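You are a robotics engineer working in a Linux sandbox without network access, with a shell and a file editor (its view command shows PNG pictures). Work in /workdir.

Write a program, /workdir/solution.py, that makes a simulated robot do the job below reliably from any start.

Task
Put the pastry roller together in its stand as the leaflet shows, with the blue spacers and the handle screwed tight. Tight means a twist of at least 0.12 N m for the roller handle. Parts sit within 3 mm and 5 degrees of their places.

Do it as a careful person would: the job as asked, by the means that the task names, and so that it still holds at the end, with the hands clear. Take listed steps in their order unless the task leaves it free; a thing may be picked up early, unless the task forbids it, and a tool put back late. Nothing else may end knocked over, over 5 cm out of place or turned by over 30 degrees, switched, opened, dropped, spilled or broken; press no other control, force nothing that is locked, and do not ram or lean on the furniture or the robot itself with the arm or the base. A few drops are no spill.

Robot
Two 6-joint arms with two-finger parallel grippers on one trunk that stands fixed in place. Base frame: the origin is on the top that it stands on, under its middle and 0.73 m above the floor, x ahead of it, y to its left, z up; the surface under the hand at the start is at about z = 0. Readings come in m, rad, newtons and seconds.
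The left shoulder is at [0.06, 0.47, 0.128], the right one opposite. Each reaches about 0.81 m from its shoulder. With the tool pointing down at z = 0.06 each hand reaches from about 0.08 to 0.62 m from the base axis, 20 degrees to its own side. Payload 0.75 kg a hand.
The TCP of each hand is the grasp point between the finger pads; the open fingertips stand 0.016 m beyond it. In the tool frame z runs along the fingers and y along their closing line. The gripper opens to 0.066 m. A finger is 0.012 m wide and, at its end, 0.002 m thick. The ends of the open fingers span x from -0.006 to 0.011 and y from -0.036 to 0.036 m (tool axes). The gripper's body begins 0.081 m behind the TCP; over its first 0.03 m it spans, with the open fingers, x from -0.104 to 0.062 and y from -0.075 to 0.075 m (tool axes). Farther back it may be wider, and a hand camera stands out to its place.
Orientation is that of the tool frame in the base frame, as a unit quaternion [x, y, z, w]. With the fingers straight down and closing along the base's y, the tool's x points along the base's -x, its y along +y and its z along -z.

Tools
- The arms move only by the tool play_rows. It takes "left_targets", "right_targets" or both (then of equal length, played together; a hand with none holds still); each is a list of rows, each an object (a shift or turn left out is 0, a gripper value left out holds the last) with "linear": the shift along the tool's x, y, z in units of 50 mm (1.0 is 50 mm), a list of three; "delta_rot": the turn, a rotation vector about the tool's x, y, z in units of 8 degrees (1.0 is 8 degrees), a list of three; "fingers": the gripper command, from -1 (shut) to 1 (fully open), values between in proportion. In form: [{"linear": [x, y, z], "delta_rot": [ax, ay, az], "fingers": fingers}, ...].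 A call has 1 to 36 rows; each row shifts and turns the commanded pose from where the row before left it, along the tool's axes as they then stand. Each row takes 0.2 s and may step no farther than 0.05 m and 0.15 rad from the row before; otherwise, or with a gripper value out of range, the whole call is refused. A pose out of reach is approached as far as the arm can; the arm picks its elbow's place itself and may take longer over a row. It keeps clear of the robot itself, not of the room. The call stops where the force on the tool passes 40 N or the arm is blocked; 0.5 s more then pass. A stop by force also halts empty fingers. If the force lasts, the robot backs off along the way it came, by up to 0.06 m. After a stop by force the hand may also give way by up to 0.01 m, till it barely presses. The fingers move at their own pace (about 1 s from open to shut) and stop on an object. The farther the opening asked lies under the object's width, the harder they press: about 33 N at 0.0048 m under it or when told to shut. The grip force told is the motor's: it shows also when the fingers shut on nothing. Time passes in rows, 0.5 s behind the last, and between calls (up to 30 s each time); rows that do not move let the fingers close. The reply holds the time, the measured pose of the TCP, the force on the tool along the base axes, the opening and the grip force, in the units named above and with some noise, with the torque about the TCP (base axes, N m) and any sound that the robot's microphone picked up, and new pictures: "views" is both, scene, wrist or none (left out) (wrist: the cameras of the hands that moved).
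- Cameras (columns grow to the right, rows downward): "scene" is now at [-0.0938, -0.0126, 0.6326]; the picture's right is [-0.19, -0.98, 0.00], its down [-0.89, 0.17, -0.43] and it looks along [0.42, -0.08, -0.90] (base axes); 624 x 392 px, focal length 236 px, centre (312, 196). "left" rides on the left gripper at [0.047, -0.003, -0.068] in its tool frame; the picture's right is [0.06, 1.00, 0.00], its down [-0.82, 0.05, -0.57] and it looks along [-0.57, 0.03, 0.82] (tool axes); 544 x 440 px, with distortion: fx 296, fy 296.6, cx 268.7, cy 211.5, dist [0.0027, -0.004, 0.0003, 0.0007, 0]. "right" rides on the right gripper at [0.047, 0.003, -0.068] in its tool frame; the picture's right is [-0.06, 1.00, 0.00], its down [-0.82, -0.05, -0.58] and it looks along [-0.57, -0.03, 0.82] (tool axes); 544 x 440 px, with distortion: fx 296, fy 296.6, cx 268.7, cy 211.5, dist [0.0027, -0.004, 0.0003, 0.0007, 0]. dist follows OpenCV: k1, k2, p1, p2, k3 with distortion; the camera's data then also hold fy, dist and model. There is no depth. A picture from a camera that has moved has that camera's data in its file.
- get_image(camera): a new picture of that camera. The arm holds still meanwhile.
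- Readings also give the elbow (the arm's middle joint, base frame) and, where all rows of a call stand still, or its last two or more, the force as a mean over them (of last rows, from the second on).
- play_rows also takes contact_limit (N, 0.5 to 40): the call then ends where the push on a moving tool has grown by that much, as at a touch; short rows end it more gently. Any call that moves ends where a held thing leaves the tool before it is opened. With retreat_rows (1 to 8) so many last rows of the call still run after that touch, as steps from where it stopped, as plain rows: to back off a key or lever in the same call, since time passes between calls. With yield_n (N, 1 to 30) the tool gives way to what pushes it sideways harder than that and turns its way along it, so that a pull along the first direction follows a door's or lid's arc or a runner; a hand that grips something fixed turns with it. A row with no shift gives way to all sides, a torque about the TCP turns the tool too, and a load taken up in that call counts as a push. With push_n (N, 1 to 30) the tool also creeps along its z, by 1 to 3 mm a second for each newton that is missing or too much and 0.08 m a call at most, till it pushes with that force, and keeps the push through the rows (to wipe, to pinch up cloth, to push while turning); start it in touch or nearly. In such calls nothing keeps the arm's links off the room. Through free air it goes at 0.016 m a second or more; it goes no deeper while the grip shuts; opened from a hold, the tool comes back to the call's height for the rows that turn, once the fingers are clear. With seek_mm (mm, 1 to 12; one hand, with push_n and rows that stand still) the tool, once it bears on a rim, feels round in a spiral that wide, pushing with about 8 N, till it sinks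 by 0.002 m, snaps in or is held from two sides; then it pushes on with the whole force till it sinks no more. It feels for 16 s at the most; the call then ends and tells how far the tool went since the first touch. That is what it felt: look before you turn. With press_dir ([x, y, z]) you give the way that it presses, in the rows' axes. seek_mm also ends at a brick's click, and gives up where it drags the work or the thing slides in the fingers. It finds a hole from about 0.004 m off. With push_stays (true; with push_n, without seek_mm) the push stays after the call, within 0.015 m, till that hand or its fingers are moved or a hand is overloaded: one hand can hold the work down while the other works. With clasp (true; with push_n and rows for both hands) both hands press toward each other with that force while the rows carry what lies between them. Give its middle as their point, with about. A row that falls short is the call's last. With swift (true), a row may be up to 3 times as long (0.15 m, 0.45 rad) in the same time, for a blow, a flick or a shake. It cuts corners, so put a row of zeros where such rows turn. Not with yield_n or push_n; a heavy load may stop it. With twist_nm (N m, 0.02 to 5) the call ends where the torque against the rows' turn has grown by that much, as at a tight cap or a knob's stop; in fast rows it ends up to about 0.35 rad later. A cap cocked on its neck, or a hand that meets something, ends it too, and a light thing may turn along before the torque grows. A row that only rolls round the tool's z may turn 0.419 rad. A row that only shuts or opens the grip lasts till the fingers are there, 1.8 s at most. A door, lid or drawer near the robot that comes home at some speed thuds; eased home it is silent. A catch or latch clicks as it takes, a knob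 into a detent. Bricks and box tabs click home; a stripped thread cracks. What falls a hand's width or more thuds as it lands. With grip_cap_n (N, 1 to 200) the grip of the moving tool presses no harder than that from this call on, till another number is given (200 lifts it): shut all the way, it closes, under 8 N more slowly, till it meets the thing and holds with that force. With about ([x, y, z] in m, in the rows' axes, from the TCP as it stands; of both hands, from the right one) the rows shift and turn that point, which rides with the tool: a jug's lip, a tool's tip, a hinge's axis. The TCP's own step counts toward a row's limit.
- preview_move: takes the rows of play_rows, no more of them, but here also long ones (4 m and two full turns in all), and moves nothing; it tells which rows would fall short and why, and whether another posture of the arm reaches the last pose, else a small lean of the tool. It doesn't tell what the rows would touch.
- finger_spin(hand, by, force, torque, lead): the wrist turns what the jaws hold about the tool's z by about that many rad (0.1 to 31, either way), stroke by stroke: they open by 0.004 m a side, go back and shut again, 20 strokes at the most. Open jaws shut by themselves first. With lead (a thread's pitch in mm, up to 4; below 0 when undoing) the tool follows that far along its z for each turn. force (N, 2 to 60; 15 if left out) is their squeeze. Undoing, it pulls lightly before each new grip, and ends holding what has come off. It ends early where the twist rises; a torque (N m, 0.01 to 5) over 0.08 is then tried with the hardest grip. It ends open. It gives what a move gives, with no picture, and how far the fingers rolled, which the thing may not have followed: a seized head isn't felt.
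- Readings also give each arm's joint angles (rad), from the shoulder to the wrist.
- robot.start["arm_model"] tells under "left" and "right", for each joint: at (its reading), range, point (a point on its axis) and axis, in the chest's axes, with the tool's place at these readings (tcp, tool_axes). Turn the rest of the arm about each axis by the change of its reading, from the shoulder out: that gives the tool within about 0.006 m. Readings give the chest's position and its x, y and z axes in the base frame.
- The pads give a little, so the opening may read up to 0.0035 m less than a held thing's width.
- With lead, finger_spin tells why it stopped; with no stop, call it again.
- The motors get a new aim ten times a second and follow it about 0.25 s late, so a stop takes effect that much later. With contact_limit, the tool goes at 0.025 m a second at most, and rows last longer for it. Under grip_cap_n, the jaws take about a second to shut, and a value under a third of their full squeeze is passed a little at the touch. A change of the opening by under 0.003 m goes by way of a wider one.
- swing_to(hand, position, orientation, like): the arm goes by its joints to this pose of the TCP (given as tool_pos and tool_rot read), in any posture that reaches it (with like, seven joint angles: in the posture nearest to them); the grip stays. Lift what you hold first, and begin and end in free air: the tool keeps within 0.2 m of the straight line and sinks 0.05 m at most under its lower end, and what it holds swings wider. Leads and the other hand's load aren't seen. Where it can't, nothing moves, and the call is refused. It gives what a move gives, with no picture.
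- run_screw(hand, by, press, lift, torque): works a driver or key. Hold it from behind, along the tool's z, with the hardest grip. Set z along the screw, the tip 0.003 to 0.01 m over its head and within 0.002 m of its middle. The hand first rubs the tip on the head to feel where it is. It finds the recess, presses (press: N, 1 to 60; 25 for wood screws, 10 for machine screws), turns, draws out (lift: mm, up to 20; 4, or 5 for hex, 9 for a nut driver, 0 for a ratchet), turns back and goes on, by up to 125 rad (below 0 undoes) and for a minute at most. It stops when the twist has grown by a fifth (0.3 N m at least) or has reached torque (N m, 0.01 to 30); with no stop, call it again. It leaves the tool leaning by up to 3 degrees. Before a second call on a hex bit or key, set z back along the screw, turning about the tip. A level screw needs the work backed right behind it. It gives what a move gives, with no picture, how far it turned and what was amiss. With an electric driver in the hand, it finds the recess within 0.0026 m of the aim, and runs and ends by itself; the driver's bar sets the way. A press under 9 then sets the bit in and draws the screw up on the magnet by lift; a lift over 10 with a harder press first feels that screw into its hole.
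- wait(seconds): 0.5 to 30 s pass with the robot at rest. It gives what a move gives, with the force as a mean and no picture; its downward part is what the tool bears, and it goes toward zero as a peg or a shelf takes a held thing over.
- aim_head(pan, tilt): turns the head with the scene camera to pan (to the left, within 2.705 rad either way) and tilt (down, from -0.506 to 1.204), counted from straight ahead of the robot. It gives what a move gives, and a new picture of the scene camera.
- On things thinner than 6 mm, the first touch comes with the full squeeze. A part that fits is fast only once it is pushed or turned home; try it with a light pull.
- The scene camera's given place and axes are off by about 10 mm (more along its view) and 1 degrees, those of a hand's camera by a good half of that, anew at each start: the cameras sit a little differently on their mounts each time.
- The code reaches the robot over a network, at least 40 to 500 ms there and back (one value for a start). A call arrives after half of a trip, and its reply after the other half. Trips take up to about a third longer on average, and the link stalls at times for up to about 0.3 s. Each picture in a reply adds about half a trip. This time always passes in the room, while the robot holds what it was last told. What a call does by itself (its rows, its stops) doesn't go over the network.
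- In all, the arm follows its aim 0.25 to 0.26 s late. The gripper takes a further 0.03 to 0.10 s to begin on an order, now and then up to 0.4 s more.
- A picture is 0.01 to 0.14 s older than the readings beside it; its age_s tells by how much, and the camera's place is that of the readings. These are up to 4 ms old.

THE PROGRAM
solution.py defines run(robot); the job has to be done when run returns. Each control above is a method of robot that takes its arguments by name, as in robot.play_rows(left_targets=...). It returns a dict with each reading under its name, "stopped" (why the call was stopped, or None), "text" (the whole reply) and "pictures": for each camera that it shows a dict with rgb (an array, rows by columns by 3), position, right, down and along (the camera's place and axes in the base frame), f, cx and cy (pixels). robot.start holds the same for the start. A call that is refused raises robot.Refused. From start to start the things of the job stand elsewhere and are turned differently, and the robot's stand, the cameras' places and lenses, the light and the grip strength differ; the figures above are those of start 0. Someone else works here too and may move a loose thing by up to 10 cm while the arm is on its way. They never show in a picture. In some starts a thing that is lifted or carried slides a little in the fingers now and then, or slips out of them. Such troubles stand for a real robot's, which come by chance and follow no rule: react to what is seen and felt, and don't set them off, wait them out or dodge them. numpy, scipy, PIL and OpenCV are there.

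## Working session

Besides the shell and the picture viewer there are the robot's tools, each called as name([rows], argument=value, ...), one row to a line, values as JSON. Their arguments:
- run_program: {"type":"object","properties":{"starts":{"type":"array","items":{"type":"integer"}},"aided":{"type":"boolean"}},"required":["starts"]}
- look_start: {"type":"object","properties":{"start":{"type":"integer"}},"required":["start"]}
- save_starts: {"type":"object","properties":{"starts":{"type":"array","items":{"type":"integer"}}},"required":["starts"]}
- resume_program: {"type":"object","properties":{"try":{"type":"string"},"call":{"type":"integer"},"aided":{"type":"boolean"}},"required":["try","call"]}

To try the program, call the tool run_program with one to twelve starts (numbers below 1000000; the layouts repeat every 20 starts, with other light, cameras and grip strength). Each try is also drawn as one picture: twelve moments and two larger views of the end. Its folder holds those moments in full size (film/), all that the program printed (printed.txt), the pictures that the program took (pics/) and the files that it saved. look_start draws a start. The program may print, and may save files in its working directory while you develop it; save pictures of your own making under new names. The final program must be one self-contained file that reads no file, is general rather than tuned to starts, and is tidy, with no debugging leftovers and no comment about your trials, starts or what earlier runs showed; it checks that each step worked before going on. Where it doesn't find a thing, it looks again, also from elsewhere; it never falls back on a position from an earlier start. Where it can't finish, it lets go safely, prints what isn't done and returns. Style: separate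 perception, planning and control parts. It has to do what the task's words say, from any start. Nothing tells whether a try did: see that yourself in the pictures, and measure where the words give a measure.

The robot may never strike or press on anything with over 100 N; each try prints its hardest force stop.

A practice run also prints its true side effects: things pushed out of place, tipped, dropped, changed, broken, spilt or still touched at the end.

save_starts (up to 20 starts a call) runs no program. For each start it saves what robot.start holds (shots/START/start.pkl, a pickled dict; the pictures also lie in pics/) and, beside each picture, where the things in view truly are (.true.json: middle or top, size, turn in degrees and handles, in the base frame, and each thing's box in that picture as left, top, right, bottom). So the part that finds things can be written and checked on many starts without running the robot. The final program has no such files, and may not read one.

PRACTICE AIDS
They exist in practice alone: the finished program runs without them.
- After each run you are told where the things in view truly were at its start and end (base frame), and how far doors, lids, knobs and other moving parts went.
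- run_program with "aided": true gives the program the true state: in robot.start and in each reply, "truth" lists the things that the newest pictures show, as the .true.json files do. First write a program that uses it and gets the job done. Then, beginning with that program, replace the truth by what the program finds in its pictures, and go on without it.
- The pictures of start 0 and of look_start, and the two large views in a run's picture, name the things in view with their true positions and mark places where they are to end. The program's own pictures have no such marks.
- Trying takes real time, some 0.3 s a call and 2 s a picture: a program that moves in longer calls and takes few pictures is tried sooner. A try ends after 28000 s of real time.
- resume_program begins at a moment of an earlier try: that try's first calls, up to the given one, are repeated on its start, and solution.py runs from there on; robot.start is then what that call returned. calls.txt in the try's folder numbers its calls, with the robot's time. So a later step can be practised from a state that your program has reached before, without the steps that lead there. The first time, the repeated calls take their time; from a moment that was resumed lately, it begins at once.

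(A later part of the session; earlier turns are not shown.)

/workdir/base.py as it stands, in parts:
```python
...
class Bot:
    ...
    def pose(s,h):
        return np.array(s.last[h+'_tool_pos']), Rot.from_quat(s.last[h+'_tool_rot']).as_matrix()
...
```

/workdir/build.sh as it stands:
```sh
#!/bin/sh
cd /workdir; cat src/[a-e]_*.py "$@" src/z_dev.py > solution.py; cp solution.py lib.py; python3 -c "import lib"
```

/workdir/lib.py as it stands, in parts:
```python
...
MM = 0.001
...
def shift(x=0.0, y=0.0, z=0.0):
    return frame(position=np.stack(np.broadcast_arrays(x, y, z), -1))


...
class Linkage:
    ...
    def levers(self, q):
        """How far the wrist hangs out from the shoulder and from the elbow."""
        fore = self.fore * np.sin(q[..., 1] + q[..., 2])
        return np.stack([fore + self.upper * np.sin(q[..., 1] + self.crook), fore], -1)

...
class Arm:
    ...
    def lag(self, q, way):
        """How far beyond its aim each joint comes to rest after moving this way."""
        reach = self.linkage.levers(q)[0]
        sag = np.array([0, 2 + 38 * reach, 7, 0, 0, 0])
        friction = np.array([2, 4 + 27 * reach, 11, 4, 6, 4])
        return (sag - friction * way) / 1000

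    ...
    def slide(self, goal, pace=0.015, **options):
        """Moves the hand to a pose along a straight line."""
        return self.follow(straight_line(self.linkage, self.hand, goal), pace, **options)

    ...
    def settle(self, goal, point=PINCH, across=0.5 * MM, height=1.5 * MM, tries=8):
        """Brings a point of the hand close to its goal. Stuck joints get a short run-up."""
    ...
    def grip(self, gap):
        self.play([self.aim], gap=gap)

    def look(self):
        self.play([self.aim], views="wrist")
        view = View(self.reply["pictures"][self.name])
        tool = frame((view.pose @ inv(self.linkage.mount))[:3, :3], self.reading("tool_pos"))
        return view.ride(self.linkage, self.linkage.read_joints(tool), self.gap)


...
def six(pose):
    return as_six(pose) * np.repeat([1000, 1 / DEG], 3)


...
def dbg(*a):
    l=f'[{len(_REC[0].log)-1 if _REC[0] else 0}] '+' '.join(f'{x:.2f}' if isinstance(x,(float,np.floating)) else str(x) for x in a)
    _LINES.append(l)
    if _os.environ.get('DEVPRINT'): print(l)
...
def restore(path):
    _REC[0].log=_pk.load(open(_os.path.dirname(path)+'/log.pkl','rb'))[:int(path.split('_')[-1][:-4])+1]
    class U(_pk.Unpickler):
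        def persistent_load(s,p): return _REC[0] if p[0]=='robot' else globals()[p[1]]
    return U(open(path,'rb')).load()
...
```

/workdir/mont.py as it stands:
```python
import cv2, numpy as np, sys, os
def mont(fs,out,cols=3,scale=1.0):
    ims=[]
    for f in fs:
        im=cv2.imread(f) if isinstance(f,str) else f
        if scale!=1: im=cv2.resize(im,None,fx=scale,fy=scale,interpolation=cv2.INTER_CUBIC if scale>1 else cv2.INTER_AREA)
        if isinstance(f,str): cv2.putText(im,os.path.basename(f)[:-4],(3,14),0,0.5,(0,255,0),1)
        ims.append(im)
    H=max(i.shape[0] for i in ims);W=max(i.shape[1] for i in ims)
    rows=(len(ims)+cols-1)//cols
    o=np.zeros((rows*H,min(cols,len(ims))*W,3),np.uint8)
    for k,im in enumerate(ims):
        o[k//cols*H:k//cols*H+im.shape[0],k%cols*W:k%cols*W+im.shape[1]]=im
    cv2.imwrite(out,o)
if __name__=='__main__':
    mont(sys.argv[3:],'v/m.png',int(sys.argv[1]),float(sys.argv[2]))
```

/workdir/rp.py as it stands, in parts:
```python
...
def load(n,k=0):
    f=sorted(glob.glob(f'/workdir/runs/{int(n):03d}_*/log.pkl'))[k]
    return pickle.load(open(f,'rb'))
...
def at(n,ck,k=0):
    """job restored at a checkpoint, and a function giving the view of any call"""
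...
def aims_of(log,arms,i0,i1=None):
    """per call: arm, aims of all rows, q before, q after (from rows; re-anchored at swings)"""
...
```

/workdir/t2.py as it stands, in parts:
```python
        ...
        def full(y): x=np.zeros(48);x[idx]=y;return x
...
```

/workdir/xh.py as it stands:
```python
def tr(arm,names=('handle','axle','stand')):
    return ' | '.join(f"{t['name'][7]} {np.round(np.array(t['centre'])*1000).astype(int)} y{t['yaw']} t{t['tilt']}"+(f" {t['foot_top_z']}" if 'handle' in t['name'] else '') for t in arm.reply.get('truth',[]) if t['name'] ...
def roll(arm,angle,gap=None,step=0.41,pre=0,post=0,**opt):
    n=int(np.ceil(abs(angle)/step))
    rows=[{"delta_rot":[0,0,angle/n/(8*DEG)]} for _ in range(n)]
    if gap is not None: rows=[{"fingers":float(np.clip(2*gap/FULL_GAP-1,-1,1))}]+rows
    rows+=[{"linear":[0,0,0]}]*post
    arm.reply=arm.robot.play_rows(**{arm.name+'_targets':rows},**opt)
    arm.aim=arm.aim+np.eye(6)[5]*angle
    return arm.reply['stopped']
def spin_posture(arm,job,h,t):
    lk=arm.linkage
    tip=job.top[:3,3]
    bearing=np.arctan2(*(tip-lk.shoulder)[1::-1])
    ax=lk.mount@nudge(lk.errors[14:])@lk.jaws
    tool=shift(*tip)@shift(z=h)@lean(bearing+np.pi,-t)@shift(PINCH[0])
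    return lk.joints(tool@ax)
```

```bash
cd /workdir && cat > o8.py <<'E'
from rp import *
job,view,log=at(10,149)
log=load(11)
np.set_printoptions(precision=1,formatter={'float':lambda x:'%6.1f'%x})
prev=None
for i,h,A,q0,q1,qj in aims_of(log,job.arms,149):
    if 161<=i<=175 or 295<=i<=310:
        print(i,h[0],'daim',(A[-1]-A[0])*1000,'dq',(q1-q0)*1000,'dqj',(qj-prev)*1000,'q-qj',(q1-qj)*1000)
    prev=qj
for i in range(160,185): print(np.array(log[i][2]['left_tool_pos'])*1000,np.array(log[i][2]['left_joint angles'])*1000,np.array(log[i][2]['left_contact_force']))
E
python3 o8.py
```

```text
161 r daim [ 307.6 -214.2 -276.3  287.6  221.2 -803.7] dq [ 303.9 -217.5 -273.5  291.2  222.7 -803.3] dqj [ 304.0 -219.0 -272.0  294.0  222.0 -803.0] q-qj [  -0.6    0.5   -2.4   -0.1    2.3   -1.5]
162 r daim [   0.0    0.0    0.0    0.0    0.0    0.0] dq [   0.2   -0.1   -1.5    0.1    1.6   -0.2] dqj [   0.0   -1.0    0.0    0.0    0.0    0.0] q-qj [  -0.4    1.4   -4.0    0.0    4.0   -1.7]
163 r daim [ 170.9  231.7 -284.9  -66.7  129.1  156.2] dq [ 172.8  202.3 -288.4  -62.9  133.2  156.3] dqj [ 173.0  204.0 -292.0  -65.0  134.0  155.0] q-qj [  -0.6   -0.4   -0.4    2.1    3.2   -0.4]
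164 r daim [   0.0    0.0   -0.0    0.0    0.0    0.0] dq [   0.1    0.9   -2.0    0.0    1.1   -0.3] dqj [   0.0    0.0    0.0    0.0    0.0    0.0] q-qj [  -0.5    0.5   -2.3    2.2    4.3   -0.6]
165 r daim [-106.1  -80.7  102.6   27.4  -70.7 -100.5] dq [ -99.8  -45.9   90.0   24.5  -65.2  -97.7] dqj [-100.0  -45.0   89.0   26.0  -62.0  -99.0] q-qj [  -0.3   -0.4   -1.3    0.7    1.1    0.7]
166 r daim [   3.0   32.1   13.1    0.0   -3.3   -0.0] dq [  -2.6   -2.2   19.5   -1.8  -11.5   -0.0] dqj [  -3.0   -2.0   18.0   -3.0  -11.0    1.0] q-qj [   0.1   -0.6    0.2    1.9    0.6   -0.3]
167 r daim [  -1.8   -0.9   -5.4    0.0    0.0    0.0] dq [  -2.7   -2.7  -11.4    0.6    3.4   -1.5] dqj [  -2.0   -4.0   -9.0    2.0    2.0    0.0] q-qj [  -0.6    0.7   -2.2    0.5    2.0   -1.8]
168 r daim [   0.0    2.6   -0.0    0.0    0.0   -0.0] dq [   2.8    1.2    5.0   -2.0   -0.8    4.1] dqj [   2.0    2.0    5.0   -2.0    0.0    0.0] q-qj [   0.1   -0.1   -2.2    0.5    1.2    2.3]
169 r daim [   1.0    0.8    0.7    0.0    0.0   -0.0] dq [  -0.4   -1.5    0.4    1.3   -0.7   -0.6] dqj [   0.0   -2.0    0.0    2.0   -2.0    0.0] q-qj [  -0.2    0.4   -1.8   -0.2    2.5    1.7]
170 r daim [  -1.4    1.7   -2.0   -0.0    0.0    0.0] dq [  -0.8    5.0   -7.6   -2.3   -1.3    1.3] dqj [  -2.0    6.0  -10.0   -2.0    2.0    2.0] q-qj [   0.9   -0.6    0.6   -0.4   -0.8    0.9]
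171 r daim [   0.0   -2.3    4.6   -0.0    0.0    0.0] dq [   0.6   -2.9    4.3    1.8    3.8   -3.9] dqj [   2.0   -2.0    5.0    0.0    3.0   -2.0] q-qj [  -0.4   -1.5   -0.1    1.3    0.0   -1.0]
172 r daim [  -0.3    1.7   -2.5    0.0    0.0    0.0] dq [  -1.0    3.3   -1.6   -1.3   -0.1    1.4] dqj [  -2.0    2.0   -2.0    2.0    0.0   -1.0] q-qj [   0.6   -0.2    0.4   -2.0   -0.1    1.4]
173 r daim [  -0.0  -39.1   18.3   -8.3  -21.8   12.2] dq [   1.6   -3.0   17.6   -7.6  -20.5   12.1] dqj [   2.0   -4.0   20.0   -9.0  -22.0   12.0] q-qj [   0.2    0.8   -2.0   -0.6    1.3    1.5]
174 r daim [   0.0   -0.5   14.1    3.7  -12.9    0.0] dq [   1.4   -4.0   18.5   -2.0  -13.4    6.1] dqj [   1.0   -2.0   15.0   -2.0  -13.0    5.0] q-qj [   0.6   -1.2    1.5   -0.6    1.0    2.6]
175 r daim [  -3.3   34.8   13.8   -1.6  -12.8    5.2] dq [  -0.9    4.5    9.5    4.3   -9.5   -3.9] dqj [  -1.0    4.0   13.0    5.0  -10.0   -3.0] q-qj [   0.7   -0.7   -2.0   -1.2    1.4    1.7]
295 r daim [  51.7  333.1 -960.9  253.6  127.7 -1255.2] dq [  51.7  309.9 -953.4  247.7  123.4 -1255.1] dqj [  51.0  309.0 -955.0  251.0  124.0 -1256.0] q-qj [  -0.6    1.3   -0.0   -1.0    0.9    0.2]
296 r daim [   0.0   -0.0    0.0    0.0   -0.0    0.0] dq [   0.2    0.7   -1.5    0.0    0.9   -0.1] dqj [   0.0    2.0    0.0    0.0    0.0    0.0] q-qj [  -0.4   -0.0   -1.6   -1.0    1.8    0.1]
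297 r daim [ 153.7  226.3 -333.8  -48.5  147.1  120.4] dq [ 147.9  230.9 -343.8  -33.2  153.5  102.0] dqj [ 148.0  230.0 -343.0  -37.0  154.0  103.0] q-qj [  -0.5    0.9   -2.4    2.8    1.3   -0.9]
298 r daim [  -0.0    0.0    0.0    0.0    0.0    0.0] dq [   0.0    0.5   -1.0    0.0    0.6   -0.2] dqj [   0.0    2.0   -2.0    0.0    0.0    0.0] q-qj [  -0.4   -0.6   -1.4    2.9    1.8   -1.0]
299 r daim [-103.8  -97.9  116.8   37.1  -58.3  -95.9] dq [ -95.6  -64.5  108.1   31.1  -56.3  -81.8] dqj [ -96.0  -63.0  105.0   33.0  -53.0  -83.0] q-qj [  -0.0   -2.2    1.7    0.9   -1.5    0.2]
300 r daim [   0.0   28.9   16.3   -1.3  -10.0   19.2] dq [   0.9  -11.0   24.6   -8.0  -23.1   17.6] dqj [   0.0  -14.0   27.0   -7.0  -26.0   16.0] q-qj [   0.9    0.9   -0.7   -0.0    1.4    1.8]
301 r daim [   6.3    0.0    0.0   -0.0    0.0    0.0] dq [  -2.2    3.6   -3.3   -3.1    9.3    1.0] dqj [  -2.0    2.0    0.0   -3.0    7.0    2.0] q-qj [   0.7    2.5   -4.0   -0.1    3.7    0.8]
302 r daim [   2.1    0.0   -5.7   -0.0   -0.0    0.0] dq [   3.3   -1.1   -2.4    9.1   -4.2    0.6] dqj [   4.0    2.0   -7.0    9.0    0.0    2.0] q-qj [  -0.0   -0.6    0.6   -0.0   -0.4   -0.6]
303 r daim [  -4.5   -0.0    0.0   -0.0   -0.0    0.0] dq [  -0.0    1.6    1.5   -4.9    1.2    0.7] dqj [   0.0    1.0    4.0   -6.0   -2.0    0.0] q-qj [  -0.0   -0.0   -1.9    1.0    2.8    0.1]
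304 r daim [  -1.3    1.5    0.4    0.0    0.0   -0.0] dq [  -3.4   -1.8   -3.9    4.1   -0.5   -2.6] dqj [  -2.0   -1.0   -4.0    2.0    2.0   -2.0] q-qj [  -1.5   -0.8   -1.8    3.1    0.3   -0.5]
305 r daim [  -1.1    0.0    1.3    0.0    0.0    0.0] dq [  -0.5    5.0   -0.4   -0.4    4.6   -0.1] dqj [  -2.0    5.0   -1.0    2.0    3.0   -2.0] q-qj [   0.0   -0.9   -1.2    0.7    1.9    1.5]
306 r daim [   0.0    2.3   -2.4    0.0   -0.0    0.0] dq [   0.7    1.9   -8.1   -1.1    3.2    0.8] dqj [   0.0    0.0   -7.0    0.0    2.0    2.0] q-qj [   0.7    1.1   -2.2   -0.4    3.1    0.3]
307 r daim [   0.0   -1.4    1.6    0.0    0.0   -0.0] dq [  -0.2   -6.1   10.4    1.5   -6.4   -2.6] dqj [   0.0   -5.0    8.0    0.0   -5.0   -4.0] q-qj [   0.5   -0.0    0.2    1.1    1.7    1.7]
308 r daim [   2.4   -0.0   15.2   -9.7  -17.1   -6.6] dq [   1.7    3.0    9.8  -10.6  -12.2   -2.0] dqj [   2.0    3.0   11.0  -11.0  -12.0    0.0] q-qj [   0.2    0.0   -1.0    1.5    1.6   -0.4]
309 r daim [  -0.0  -38.3   14.5    0.0  -12.9   10.3] dq [   0.5    0.1   11.8   -0.5   -7.8    6.3] dqj [   0.0   -2.0   16.0   -1.0  -11.0    6.0] q-qj [   0.7    2.1   -5.2    2.0    4.8   -0.1]
310 r daim [   0.0   -0.5   14.1    0.0  -12.8    4.8] dq [   1.1   -2.9   16.3   -2.3  -15.0    6.1] dqj [   2.0   -1.0   14.0   -2.0  -12.0    7.0] q-qj [  -0.2    0.2   -2.9    1.6    1.8   -0.9]
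[ 291.3  505.6  266.9] [-141.0 -405.0    0.0 1843.0  -12.0 1702.0 -154.0] [   1.8   -1.5   -2.4]
[ 291.4  505.8  267.1] [-143.0 -405.0    0.0 1843.0  -12.0 1703.0 -154.0] [   2.6   -1.3   -0.5]
[ 291.3  505.8  267.1] [-143.0 -405.0    0.0 1843.0  -12.0 1703.0 -154.0] [   2.5    0.0   -1.1]
[ 291.3  505.8  267.3] [-143.0 -405.0    0.0 1843.0  -12.0 1703.0 -154.0] [   2.5    0.3   -0.3]
[ 291.2  505.8  267.3] [-143.0 -405.0    0.0 1843.0  -12.0 1703.0 -154.0] [   2.6    0.1   -0.6]
[ 291.2  505.8  267.4] [-143.0 -407.0    0.0 1843.0  -12.0 1703.0 -154.0] [   2.2    0.8   -0.8]
[ 291.1  505.8  267.5] [-143.0 -407.0    0.0 1843.0  -12.0 1703.0 -154.0] [   2.6   -0.7   -0.1]
[ 291.1  505.9  267.5] [-143.0 -407.0    0.0 1843.0  -12.0 1703.0 -154.0] [   0.3   -0.4   -0.4]
[ 291.1  505.9  267.6] [-143.0 -407.0    0.0 1843.0  -12.0 1703.0 -154.0] [   0.7   -0.8    0.1]
[ 290.8  506.0  267.5] [-143.0 -407.0    0.0 1843.0  -12.0 1703.0 -154.0] [   0.3   -1.0   -0.7]
[ 290.8  506.0  267.5] [-143.0 -407.0    0.0 1843.0  -12.0 1703.0 -154.0] [   1.5   -0.4    0.6]
[ 290.8  506.0  267.6] [-143.0 -407.0    0.0 1843.0  -12.0 1703.0 -154.0] [   0.5   -0.8    0.1]
[ 290.8  506.0  267.6] [-143.0 -407.0    0.0 1843.0  -12.0 1703.0 -154.0] [   1.2   -0.1    0.0]
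[ 290.8  506.0  267.6] [-143.0 -407.0    0.0 1843.0  -12.0 1703.0 -154.0] [   0.9   -0.6   -1.1]
[ 290.8  506.0  267.7] [-143.0 -407.0    0.0 1843.0  -12.0 1703.0 -154.0] [   0.8    0.6   -0.8]
[ 290.7  506.0  267.7] [-143.0 -407.0    0.0 1843.0  -12.0 1703.0 -154.0] [   0.9   -0.5   -0.2]
[ 290.7  506.0  267.7] [-143.0 -407.0    0.0 1843.0  -12.0 1703.0 -154.0] [   0.7   -0.7   -0.5]
[ 290.7  506.0  267.8] [-145.0 -407.0    0.0 1843.0  -12.0 1703.0 -154.0] [   0.9   -0.9    0.0]
[ 290.7  506.0  267.8] [-145.0 -408.0    0.0 1843.0  -12.0 1703.0 -154.0] [   1.3   -0.2    0.2]
[ 290.7  506.0  267.8] [-145.0 -408.0    0.0 1843.0  -12.0 1703.0 -154.0] [   1.3   -0.2    0.1]
[ 290.7  506.0  267.8] [-145.0 -408.0    0.0 1843.0  -12.0 1703.0 -154.0] [   0.0    0.4    0.6]
[ 290.7  506.0  267.9] [-145.0 -408.0    0.0 1843.0  -12.0 1703.0 -154.0] [   0.9   -0.6   -0.3]
[ 290.7  506.0  267.9] [-145.0 -408.0    0.0 1843.0  -12.0 1703.0 -154.0] [   0.2   -0.6   -0.7]
[ 290.6  506.0  267.9] [-145.0 -408.0    0.0 1843.0  -12.0 1703.0 -154.0] [   1.2   -0.2    0.6]
[ 290.6  506.0  267.9] [-145.0 -408.0    0.0 1843.0  -12.0 1703.0 -154.0] [   0.7    1.0   -0.1]
```

```bash
cd /workdir && cat > x1.py <<'E'
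def run(robot):
    job = restore('/workdir/runs/012_start6/ck_343.pkl')
    arm=job.arms[1];top=job.top
    goal = lambda z,x=0,y=0: top @ shift(x,y,z) @ inv(arm.load.pose)
    now = lambda: six(inv(top) @ arm.hand @ arm.load.pose)
    for z in (-6,-2,2,6):
        arm.slide(goal(z * MM), 2 * MM, free=False)
        dbg('up', z, now(), tr(arm))
    if [t for t in arm.reply['truth'] if 'axle' in t['name']][0]['centre'][2]>.123: return
    for x,y in ((2,0),(0,-3),(0,0)):
        arm.slide(goal(6*MM,x*MM,y*MM))
        dbg('settle', arm.settle(goal(4 * MM,x*MM,y*MM), arm.load.pose[:3, 3], across=0.8 * MM,tries=3) * 1000,tr(arm))
        for z in (-3,-8,-13):
            arm.slide(goal(z * MM,x*MM,y*MM), 2 * MM, free=False)
            dbg('down', z, now(), tr(arm))
            if now()[Z]-z>6.5: break
    arm.grip(40*MM);arm.look();dbg(tr(arm))
E
./build.sh xh.py x1.py
```

```text
(no output)
```

resume_program(try="012_start6", call=343, aided=true)

```text
start 6: the program ran to its end; ended at 750 s after 4 calls; force stops 0; side effects: roller handle is still touched; picture: runs/017_start6/film.png
truly, at the start (base frame, m): roller axle middle [0.33, 0.15, 0.103], turned -70.0 degrees; fluted wheel middle [0.132, -0.196, 0.019], turned 99.0 degrees; blue spacer middle [0.438, -0.095, 0.014], turned 61.0 degrees; fluted wheel middle [0.244, -0.3, 0.019], turned 173.0 degrees; blue spacer middle [0.182, 0.269, 0.014], turned -152.0 degrees; fluted wheel middle [0.16, -0.009, 0.019], turned 41.0 degrees; blue spacer middle [0.146, 0.105, 0.014], turned 136.0 degrees; fluted wheel middle [0.427, -0.177, 0.019], turned 179.0 degrees; roller handle middle [0.426, -0.278, 0.041], turned 170.0 degrees; roller stand middle [0.28, 0.0, 0.034], turned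 -90.0 degrees; red spacer middle [0.24, 0.183, 0.019], turned -90.0 degrees; roller board middle [0.3, 0.0, 0.02], turned -90.0 degrees; red spacer middle [0.36, 0.245, 0.019], turned -90.0 degrees; red spacer middle [0.27, 0.3, 0.019], turned -90.0 degrees; roller leaflet middle [0.57, 0.0, 0.133], turned -90.0 degrees
truly, at the end (base frame, m): roller axle middle [0.28, -0.001, 0.134], turned -30.0 degrees; fluted wheel middle [0.28, -0.001, 0.173], turned 0.0 degrees; fluted wheel middle [0.28, -0.001, 0.203], turned -120.0 degrees; fluted wheel middle [0.28, -0.001, 0.114], turned -36.0 degrees; fluted wheel middle [0.28, -0.001, 0.143], turned -146.0 degrees; roller handle middle [0.28, -0.001, 0.251], turned 179.0 degrees; roller stand middle [0.28, 0.0, 0.034], turned -90.0 degrees; roller board middle [0.3, 0.0, 0.02], turned -90.0 degrees; red spacer middle [0.24, 0.183, 0.019], turned -90.0 degrees; red spacer middle [0.27, 0.3, 0.019], turned -90.0 degrees; roller leaflet middle [0.57, 0.0, 0.133], turned -90.0 degrees; red spacer middle [0.36, 0.245, 0.019], turned -90.0 degrees
real 18 s, cpu 0 s
```

```bash
cd /workdir && cat runs/017*/dbg.txt | sed 's/| s \[280   0  34\] y-90.0 t0//'
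```

```text
[344] up -6 [ 1.14  1.82 -2.7   0.54 -0.23 -0.03] a [281   0 125] y-30.0 t0 | h [281   1 243] y179.0 t0 [0.211, 0.275]  F[ -9.  -20.  -13.4] T[ 0.25 -0.21  0.02] gap 23.5
[345] up -2 [ 0.98  2.16  0.5   0.63 -0.1  -0.03] a [281   1 128] y-30.0 t1 | h [282   1 246] y179.0 t1 [0.214, 0.278]  F[ -6.2 -13.8  -8.2] T[ 0.06 -0.13 -0.01] gap 23.5
[346] up 2 [ 1.51  2.12  5.91  0.53 -0.12 -0.17] a [281   0 134] y-30.0 t1 | h [282   1 252] y179.0 t1 [0.219, 0.284]  F[ -6.8 -14.8 -10.3] T[ 0.14 -0.11  0.01] gap 23.5
[347] up 6 [-0.29  0.07  5.53 -0.02  0.1   0.01] a [280  -1 134] y-30.0 t0 | h [280  -1 251] y179.0 t0 [0.219, 0.283]  F[10.1 21.6  6.5] T[ 0.31 -0.17  0.  ] gap 23.5
```

```bash
cd /workdir && cat > o8.py <<'E'
from rp import *
job,view,log=at(13,371)
log=load(16)
np.set_printoptions(precision=1,formatter={'float':lambda x:'%6.1f'%x})
for i,h,A,q0,q1,qj in aims_of(log,job.arms,371,390):
    print(i,h[0],'daim',(A[-1]-A[0])*1000,'dq',(q1-q0)*1000,'lag',(q1-A[-1])*1000)
print(log[378][2]['text'][-300:],log[378][2]['t']-log[377][2]['t'])
print(log[407][2]['text'][-500:])
print([t for t in log[378][2]['truth'] if 'leaf' in t['name'] or 'board' in t['name']])
# lag statistics for free moves
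job,view,log=at(7,49)
log=load(11)
R=[]
for i,h,A,q0,q1,qj in aims_of(log,job.arms,49):
    if len(A)>4: R.append(np.r_[h=='right',job.arms[0].linkage.levers(q1),np.sign(A[-1]-A[-5])*(abs(A[-1]-A[-5])>.012),(q1-A[-1])*1000,q1])
R=np.array(R)
for a in (0,1):
  for j in range(6):
    for w in (-1,1):
        m=(R[:,0]==a)&(R[:,3+j]==w)
        pred=np.array([job.arms[0].lag(r[15:],np.full(6,w))[j]*1000 for r in R[m]])
        e=R[m,9+j]-pred
        print(a,j,w,m.sum(),'%.1f +- %.1f'%(np.median(e),1.48*np.median(abs(e-np.median(e)))),end=' | ')
    print()
E
python3 o8.py
```

```text
372 r daim [   0.0   -0.0    0.0    0.0   -0.0 5236.0] dq [  -0.3    3.0   -4.6    1.3    5.9 5221.8] lag [  -0.5   18.1    2.2    0.3    4.8  -12.9]
373 r daim [   0.0    0.0    0.0    0.0    0.0 -5235.5] dq [  -0.4   -1.1    2.0    1.7   -3.2 -5210.0] lag [  -0.9   17.0    4.2    2.0    1.6   12.6]
374 r daim [   0.0    0.0    0.0   -0.0   -0.0 5236.0] dq [   0.6   -1.2    2.7   -3.7   -2.8 5209.8] lag [  -0.3   15.8    6.9   -1.7   -1.2  -13.6]
375 r daim [   0.0    0.0    0.0    0.0   -0.0 -5236.0] dq [  -0.1    2.0   -4.2    1.1    4.2 -5215.7] lag [  -0.4   17.8    2.7   -0.6    3.0    6.7]
376 r daim [   0.0   -0.0    0.0    0.0   -0.0 5236.0] dq [   0.3   -1.1    2.1   -0.9   -0.4 2902.5] lag [  -0.1   16.7    4.8   -1.5    2.6 -2326.8]
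377 r daim [   0.0    0.0    0.0   -0.0    0.0    0.0] dq [  -0.1   -0.8    0.2    1.9    1.9   -7.6] lag [  -0.3   16.0    5.0    0.5    4.6 -2334.4]
379 r daim [   0.0    0.0    0.0    0.0    0.0 -1102.5] dq [  -0.7    0.4   -6.3    3.3    7.1 -1100.6] lag [  -0.7   21.2    0.7    3.3    7.1    1.9]
380 r daim [  -0.0    0.7   21.4    0.0  -23.4   -0.0] dq [   1.0  -12.8   19.5   -6.0  -28.1    1.0] lag [   0.2    7.7   -1.3   -2.7    2.4    2.9]
381 r daim [   0.0   -0.7    4.4   -0.0    0.0    0.0] dq [  -0.8   -2.4    3.9    4.0   -2.9   -1.5] lag [  -0.6    6.0   -1.8    1.3   -0.5    1.4]
382 r daim [  -0.0    0.0    5.8    0.0   -0.0   -0.0] dq [   0.1    3.5    9.3   -1.6    0.7   -0.3] lag [  -0.5    9.5    1.8   -0.3    0.2    1.0]
383 r daim [   0.0   -0.9   -2.5   -0.0   -0.0    0.0] dq [   0.7   -3.3  -10.1   -2.3    1.3    0.5] lag [   0.2    7.1   -5.9   -2.6    1.5    1.5]
384 r daim [  -0.0    0.0    3.4    0.0    0.0   -0.0] dq [   0.7    1.4   15.0    2.1   -4.4    2.3] lag [   0.9    8.5    5.7   -0.5   -2.9    3.8]
385 r daim [   0.0   -2.5   -1.8    0.0   -0.0    0.0] dq [   0.5   -6.5   -7.8   -4.2    3.1   -0.1] lag [   1.4    4.5   -0.3   -4.7    0.2    3.7]
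386 r daim [   0.0    3.6   -0.0    0.0    0.0   -0.0] dq [  -0.3    6.1    4.1    2.4    1.9   -1.4] lag [   1.1    7.0    3.7   -2.3    2.1    2.3]
387 r daim [   0.0    0.0   -3.3   -0.0    0.0    0.0] dq [  -0.0   -0.0   -6.7    1.8   -0.4   -1.0] lag [   1.1    7.0    0.3   -0.5    1.7    1.3]
388 r daim [  -0.0    0.0    0.0    0.0    0.0   -0.0] dq [   0.1   -0.2    2.0   -0.0   -1.8    0.1] lag [   1.2    6.8    2.3   -0.5   -0.1    1.3]
389 r daim [   0.0    0.0    0.0    0.0    0.0   34.9] dq [   0.4    3.6   -1.0    0.6    2.7   30.3] lag [   1.5   10.5    1.3    0.0    2.6   -3.3]
0.19, -0.18, -0.08]
right_finger_gap: 0.0499
right_grip_force: 0.0
right_joint angles: [1.112, 0.522, 0.0, 0.808, 0.014, 1.723, 0.689]
right_elbow: [0.1478, -0.2891, 0.3596]
chest position: [0.0, -0.0, 0.1278]
chest axes: [[1.0, 0.0, 0.0], [0.0, 1.0, 0.0], [0.0, 0.0, 1.0]]
head pan, tilt: [0.0, 1.0] 0.7999999999999545
[1.7, 4.6, 2.7]
right_torque: [-0.24, 0.03, -0.06]
right_finger_gap: 0.0323
right_grip_force: 1.2
right_joint angles: [1.117, 0.513, 0.0, 0.831, 0.014, 1.707, 0.239]
right_elbow: [0.1455, -0.2911, 0.3601]
right joints allow a turn about the tool's z of: [2.793, -3.142]
chest position: [0.0, -0.0, 0.1278]
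chest axes: [[1.0, 0.0, 0.0], [0.0, 1.0, 0.0], [0.0, 0.0, 1.0]]
head pan, tilt: [0.0, 1.0]
stopped in row 1 (right hand): the held thing left the tool; the commanded pose is now the measured one
[{'name': 'roller board', 'centre': [0.3, 0.0, 0.02], 'size': [0.76, 0.34, 0.039], 'yaw': -90.0, 'tilt': 0, 'foot_top_z': [0.0, 0.039]}, {'name': 'roller leaflet', 'centre': [0.57, 0.0, 0.133], 'size': [0.42, 0.193, 0.265], 'yaw': -90.0, 'tilt': 0, 'foot_top_z': [0.0, 0.265]}]
0 0 -1 6 2.5 +- 1.5 | 0 0 1 35 0.7 +- 1.6 | 
0 1 -1 10 8.7 +- 2.2 | 0 1 1 41 4.3 +- 2.4 | 
0 2 -1 11 -5.2 +- 3.0 | 0 2 1 51 5.5 +- 4.2 | 
0 3 -1 7 -2.7 +- 1.6 | 0 3 1 13 0.1 +- 2.9 | 
0 4 -1 18 -4.4 +- 4.5 | 0 4 1 21 -2.5 +- 6.4 | 
0 5 -1 13 3.9 +- 2.1 | 0 5 1 12 1.1 +- 4.6 | 
1 0 -1 8 1.7 +- 1.0 | 1 0 1 36 -0.0 +- 1.6 | 
1 1 -1 19 4.4 +- 2.6 | 1 1 1 54 -0.4 +- 1.7 | 
1 2 -1 22 -0.5 +- 2.1 | 1 2 1 74 3.8 +- 2.6 | 
1 3 -1 17 1.0 +- 3.4 | 1 3 1 21 1.9 +- 3.2 | 
1 4 -1 38 -1.2 +- 2.6 | 1 4 1 31 2.1 +- 3.6 | 
1 5 -1 26 1.1 +- 3.6 | 1 5 1 27 3.4 +- 6.0 | 
```

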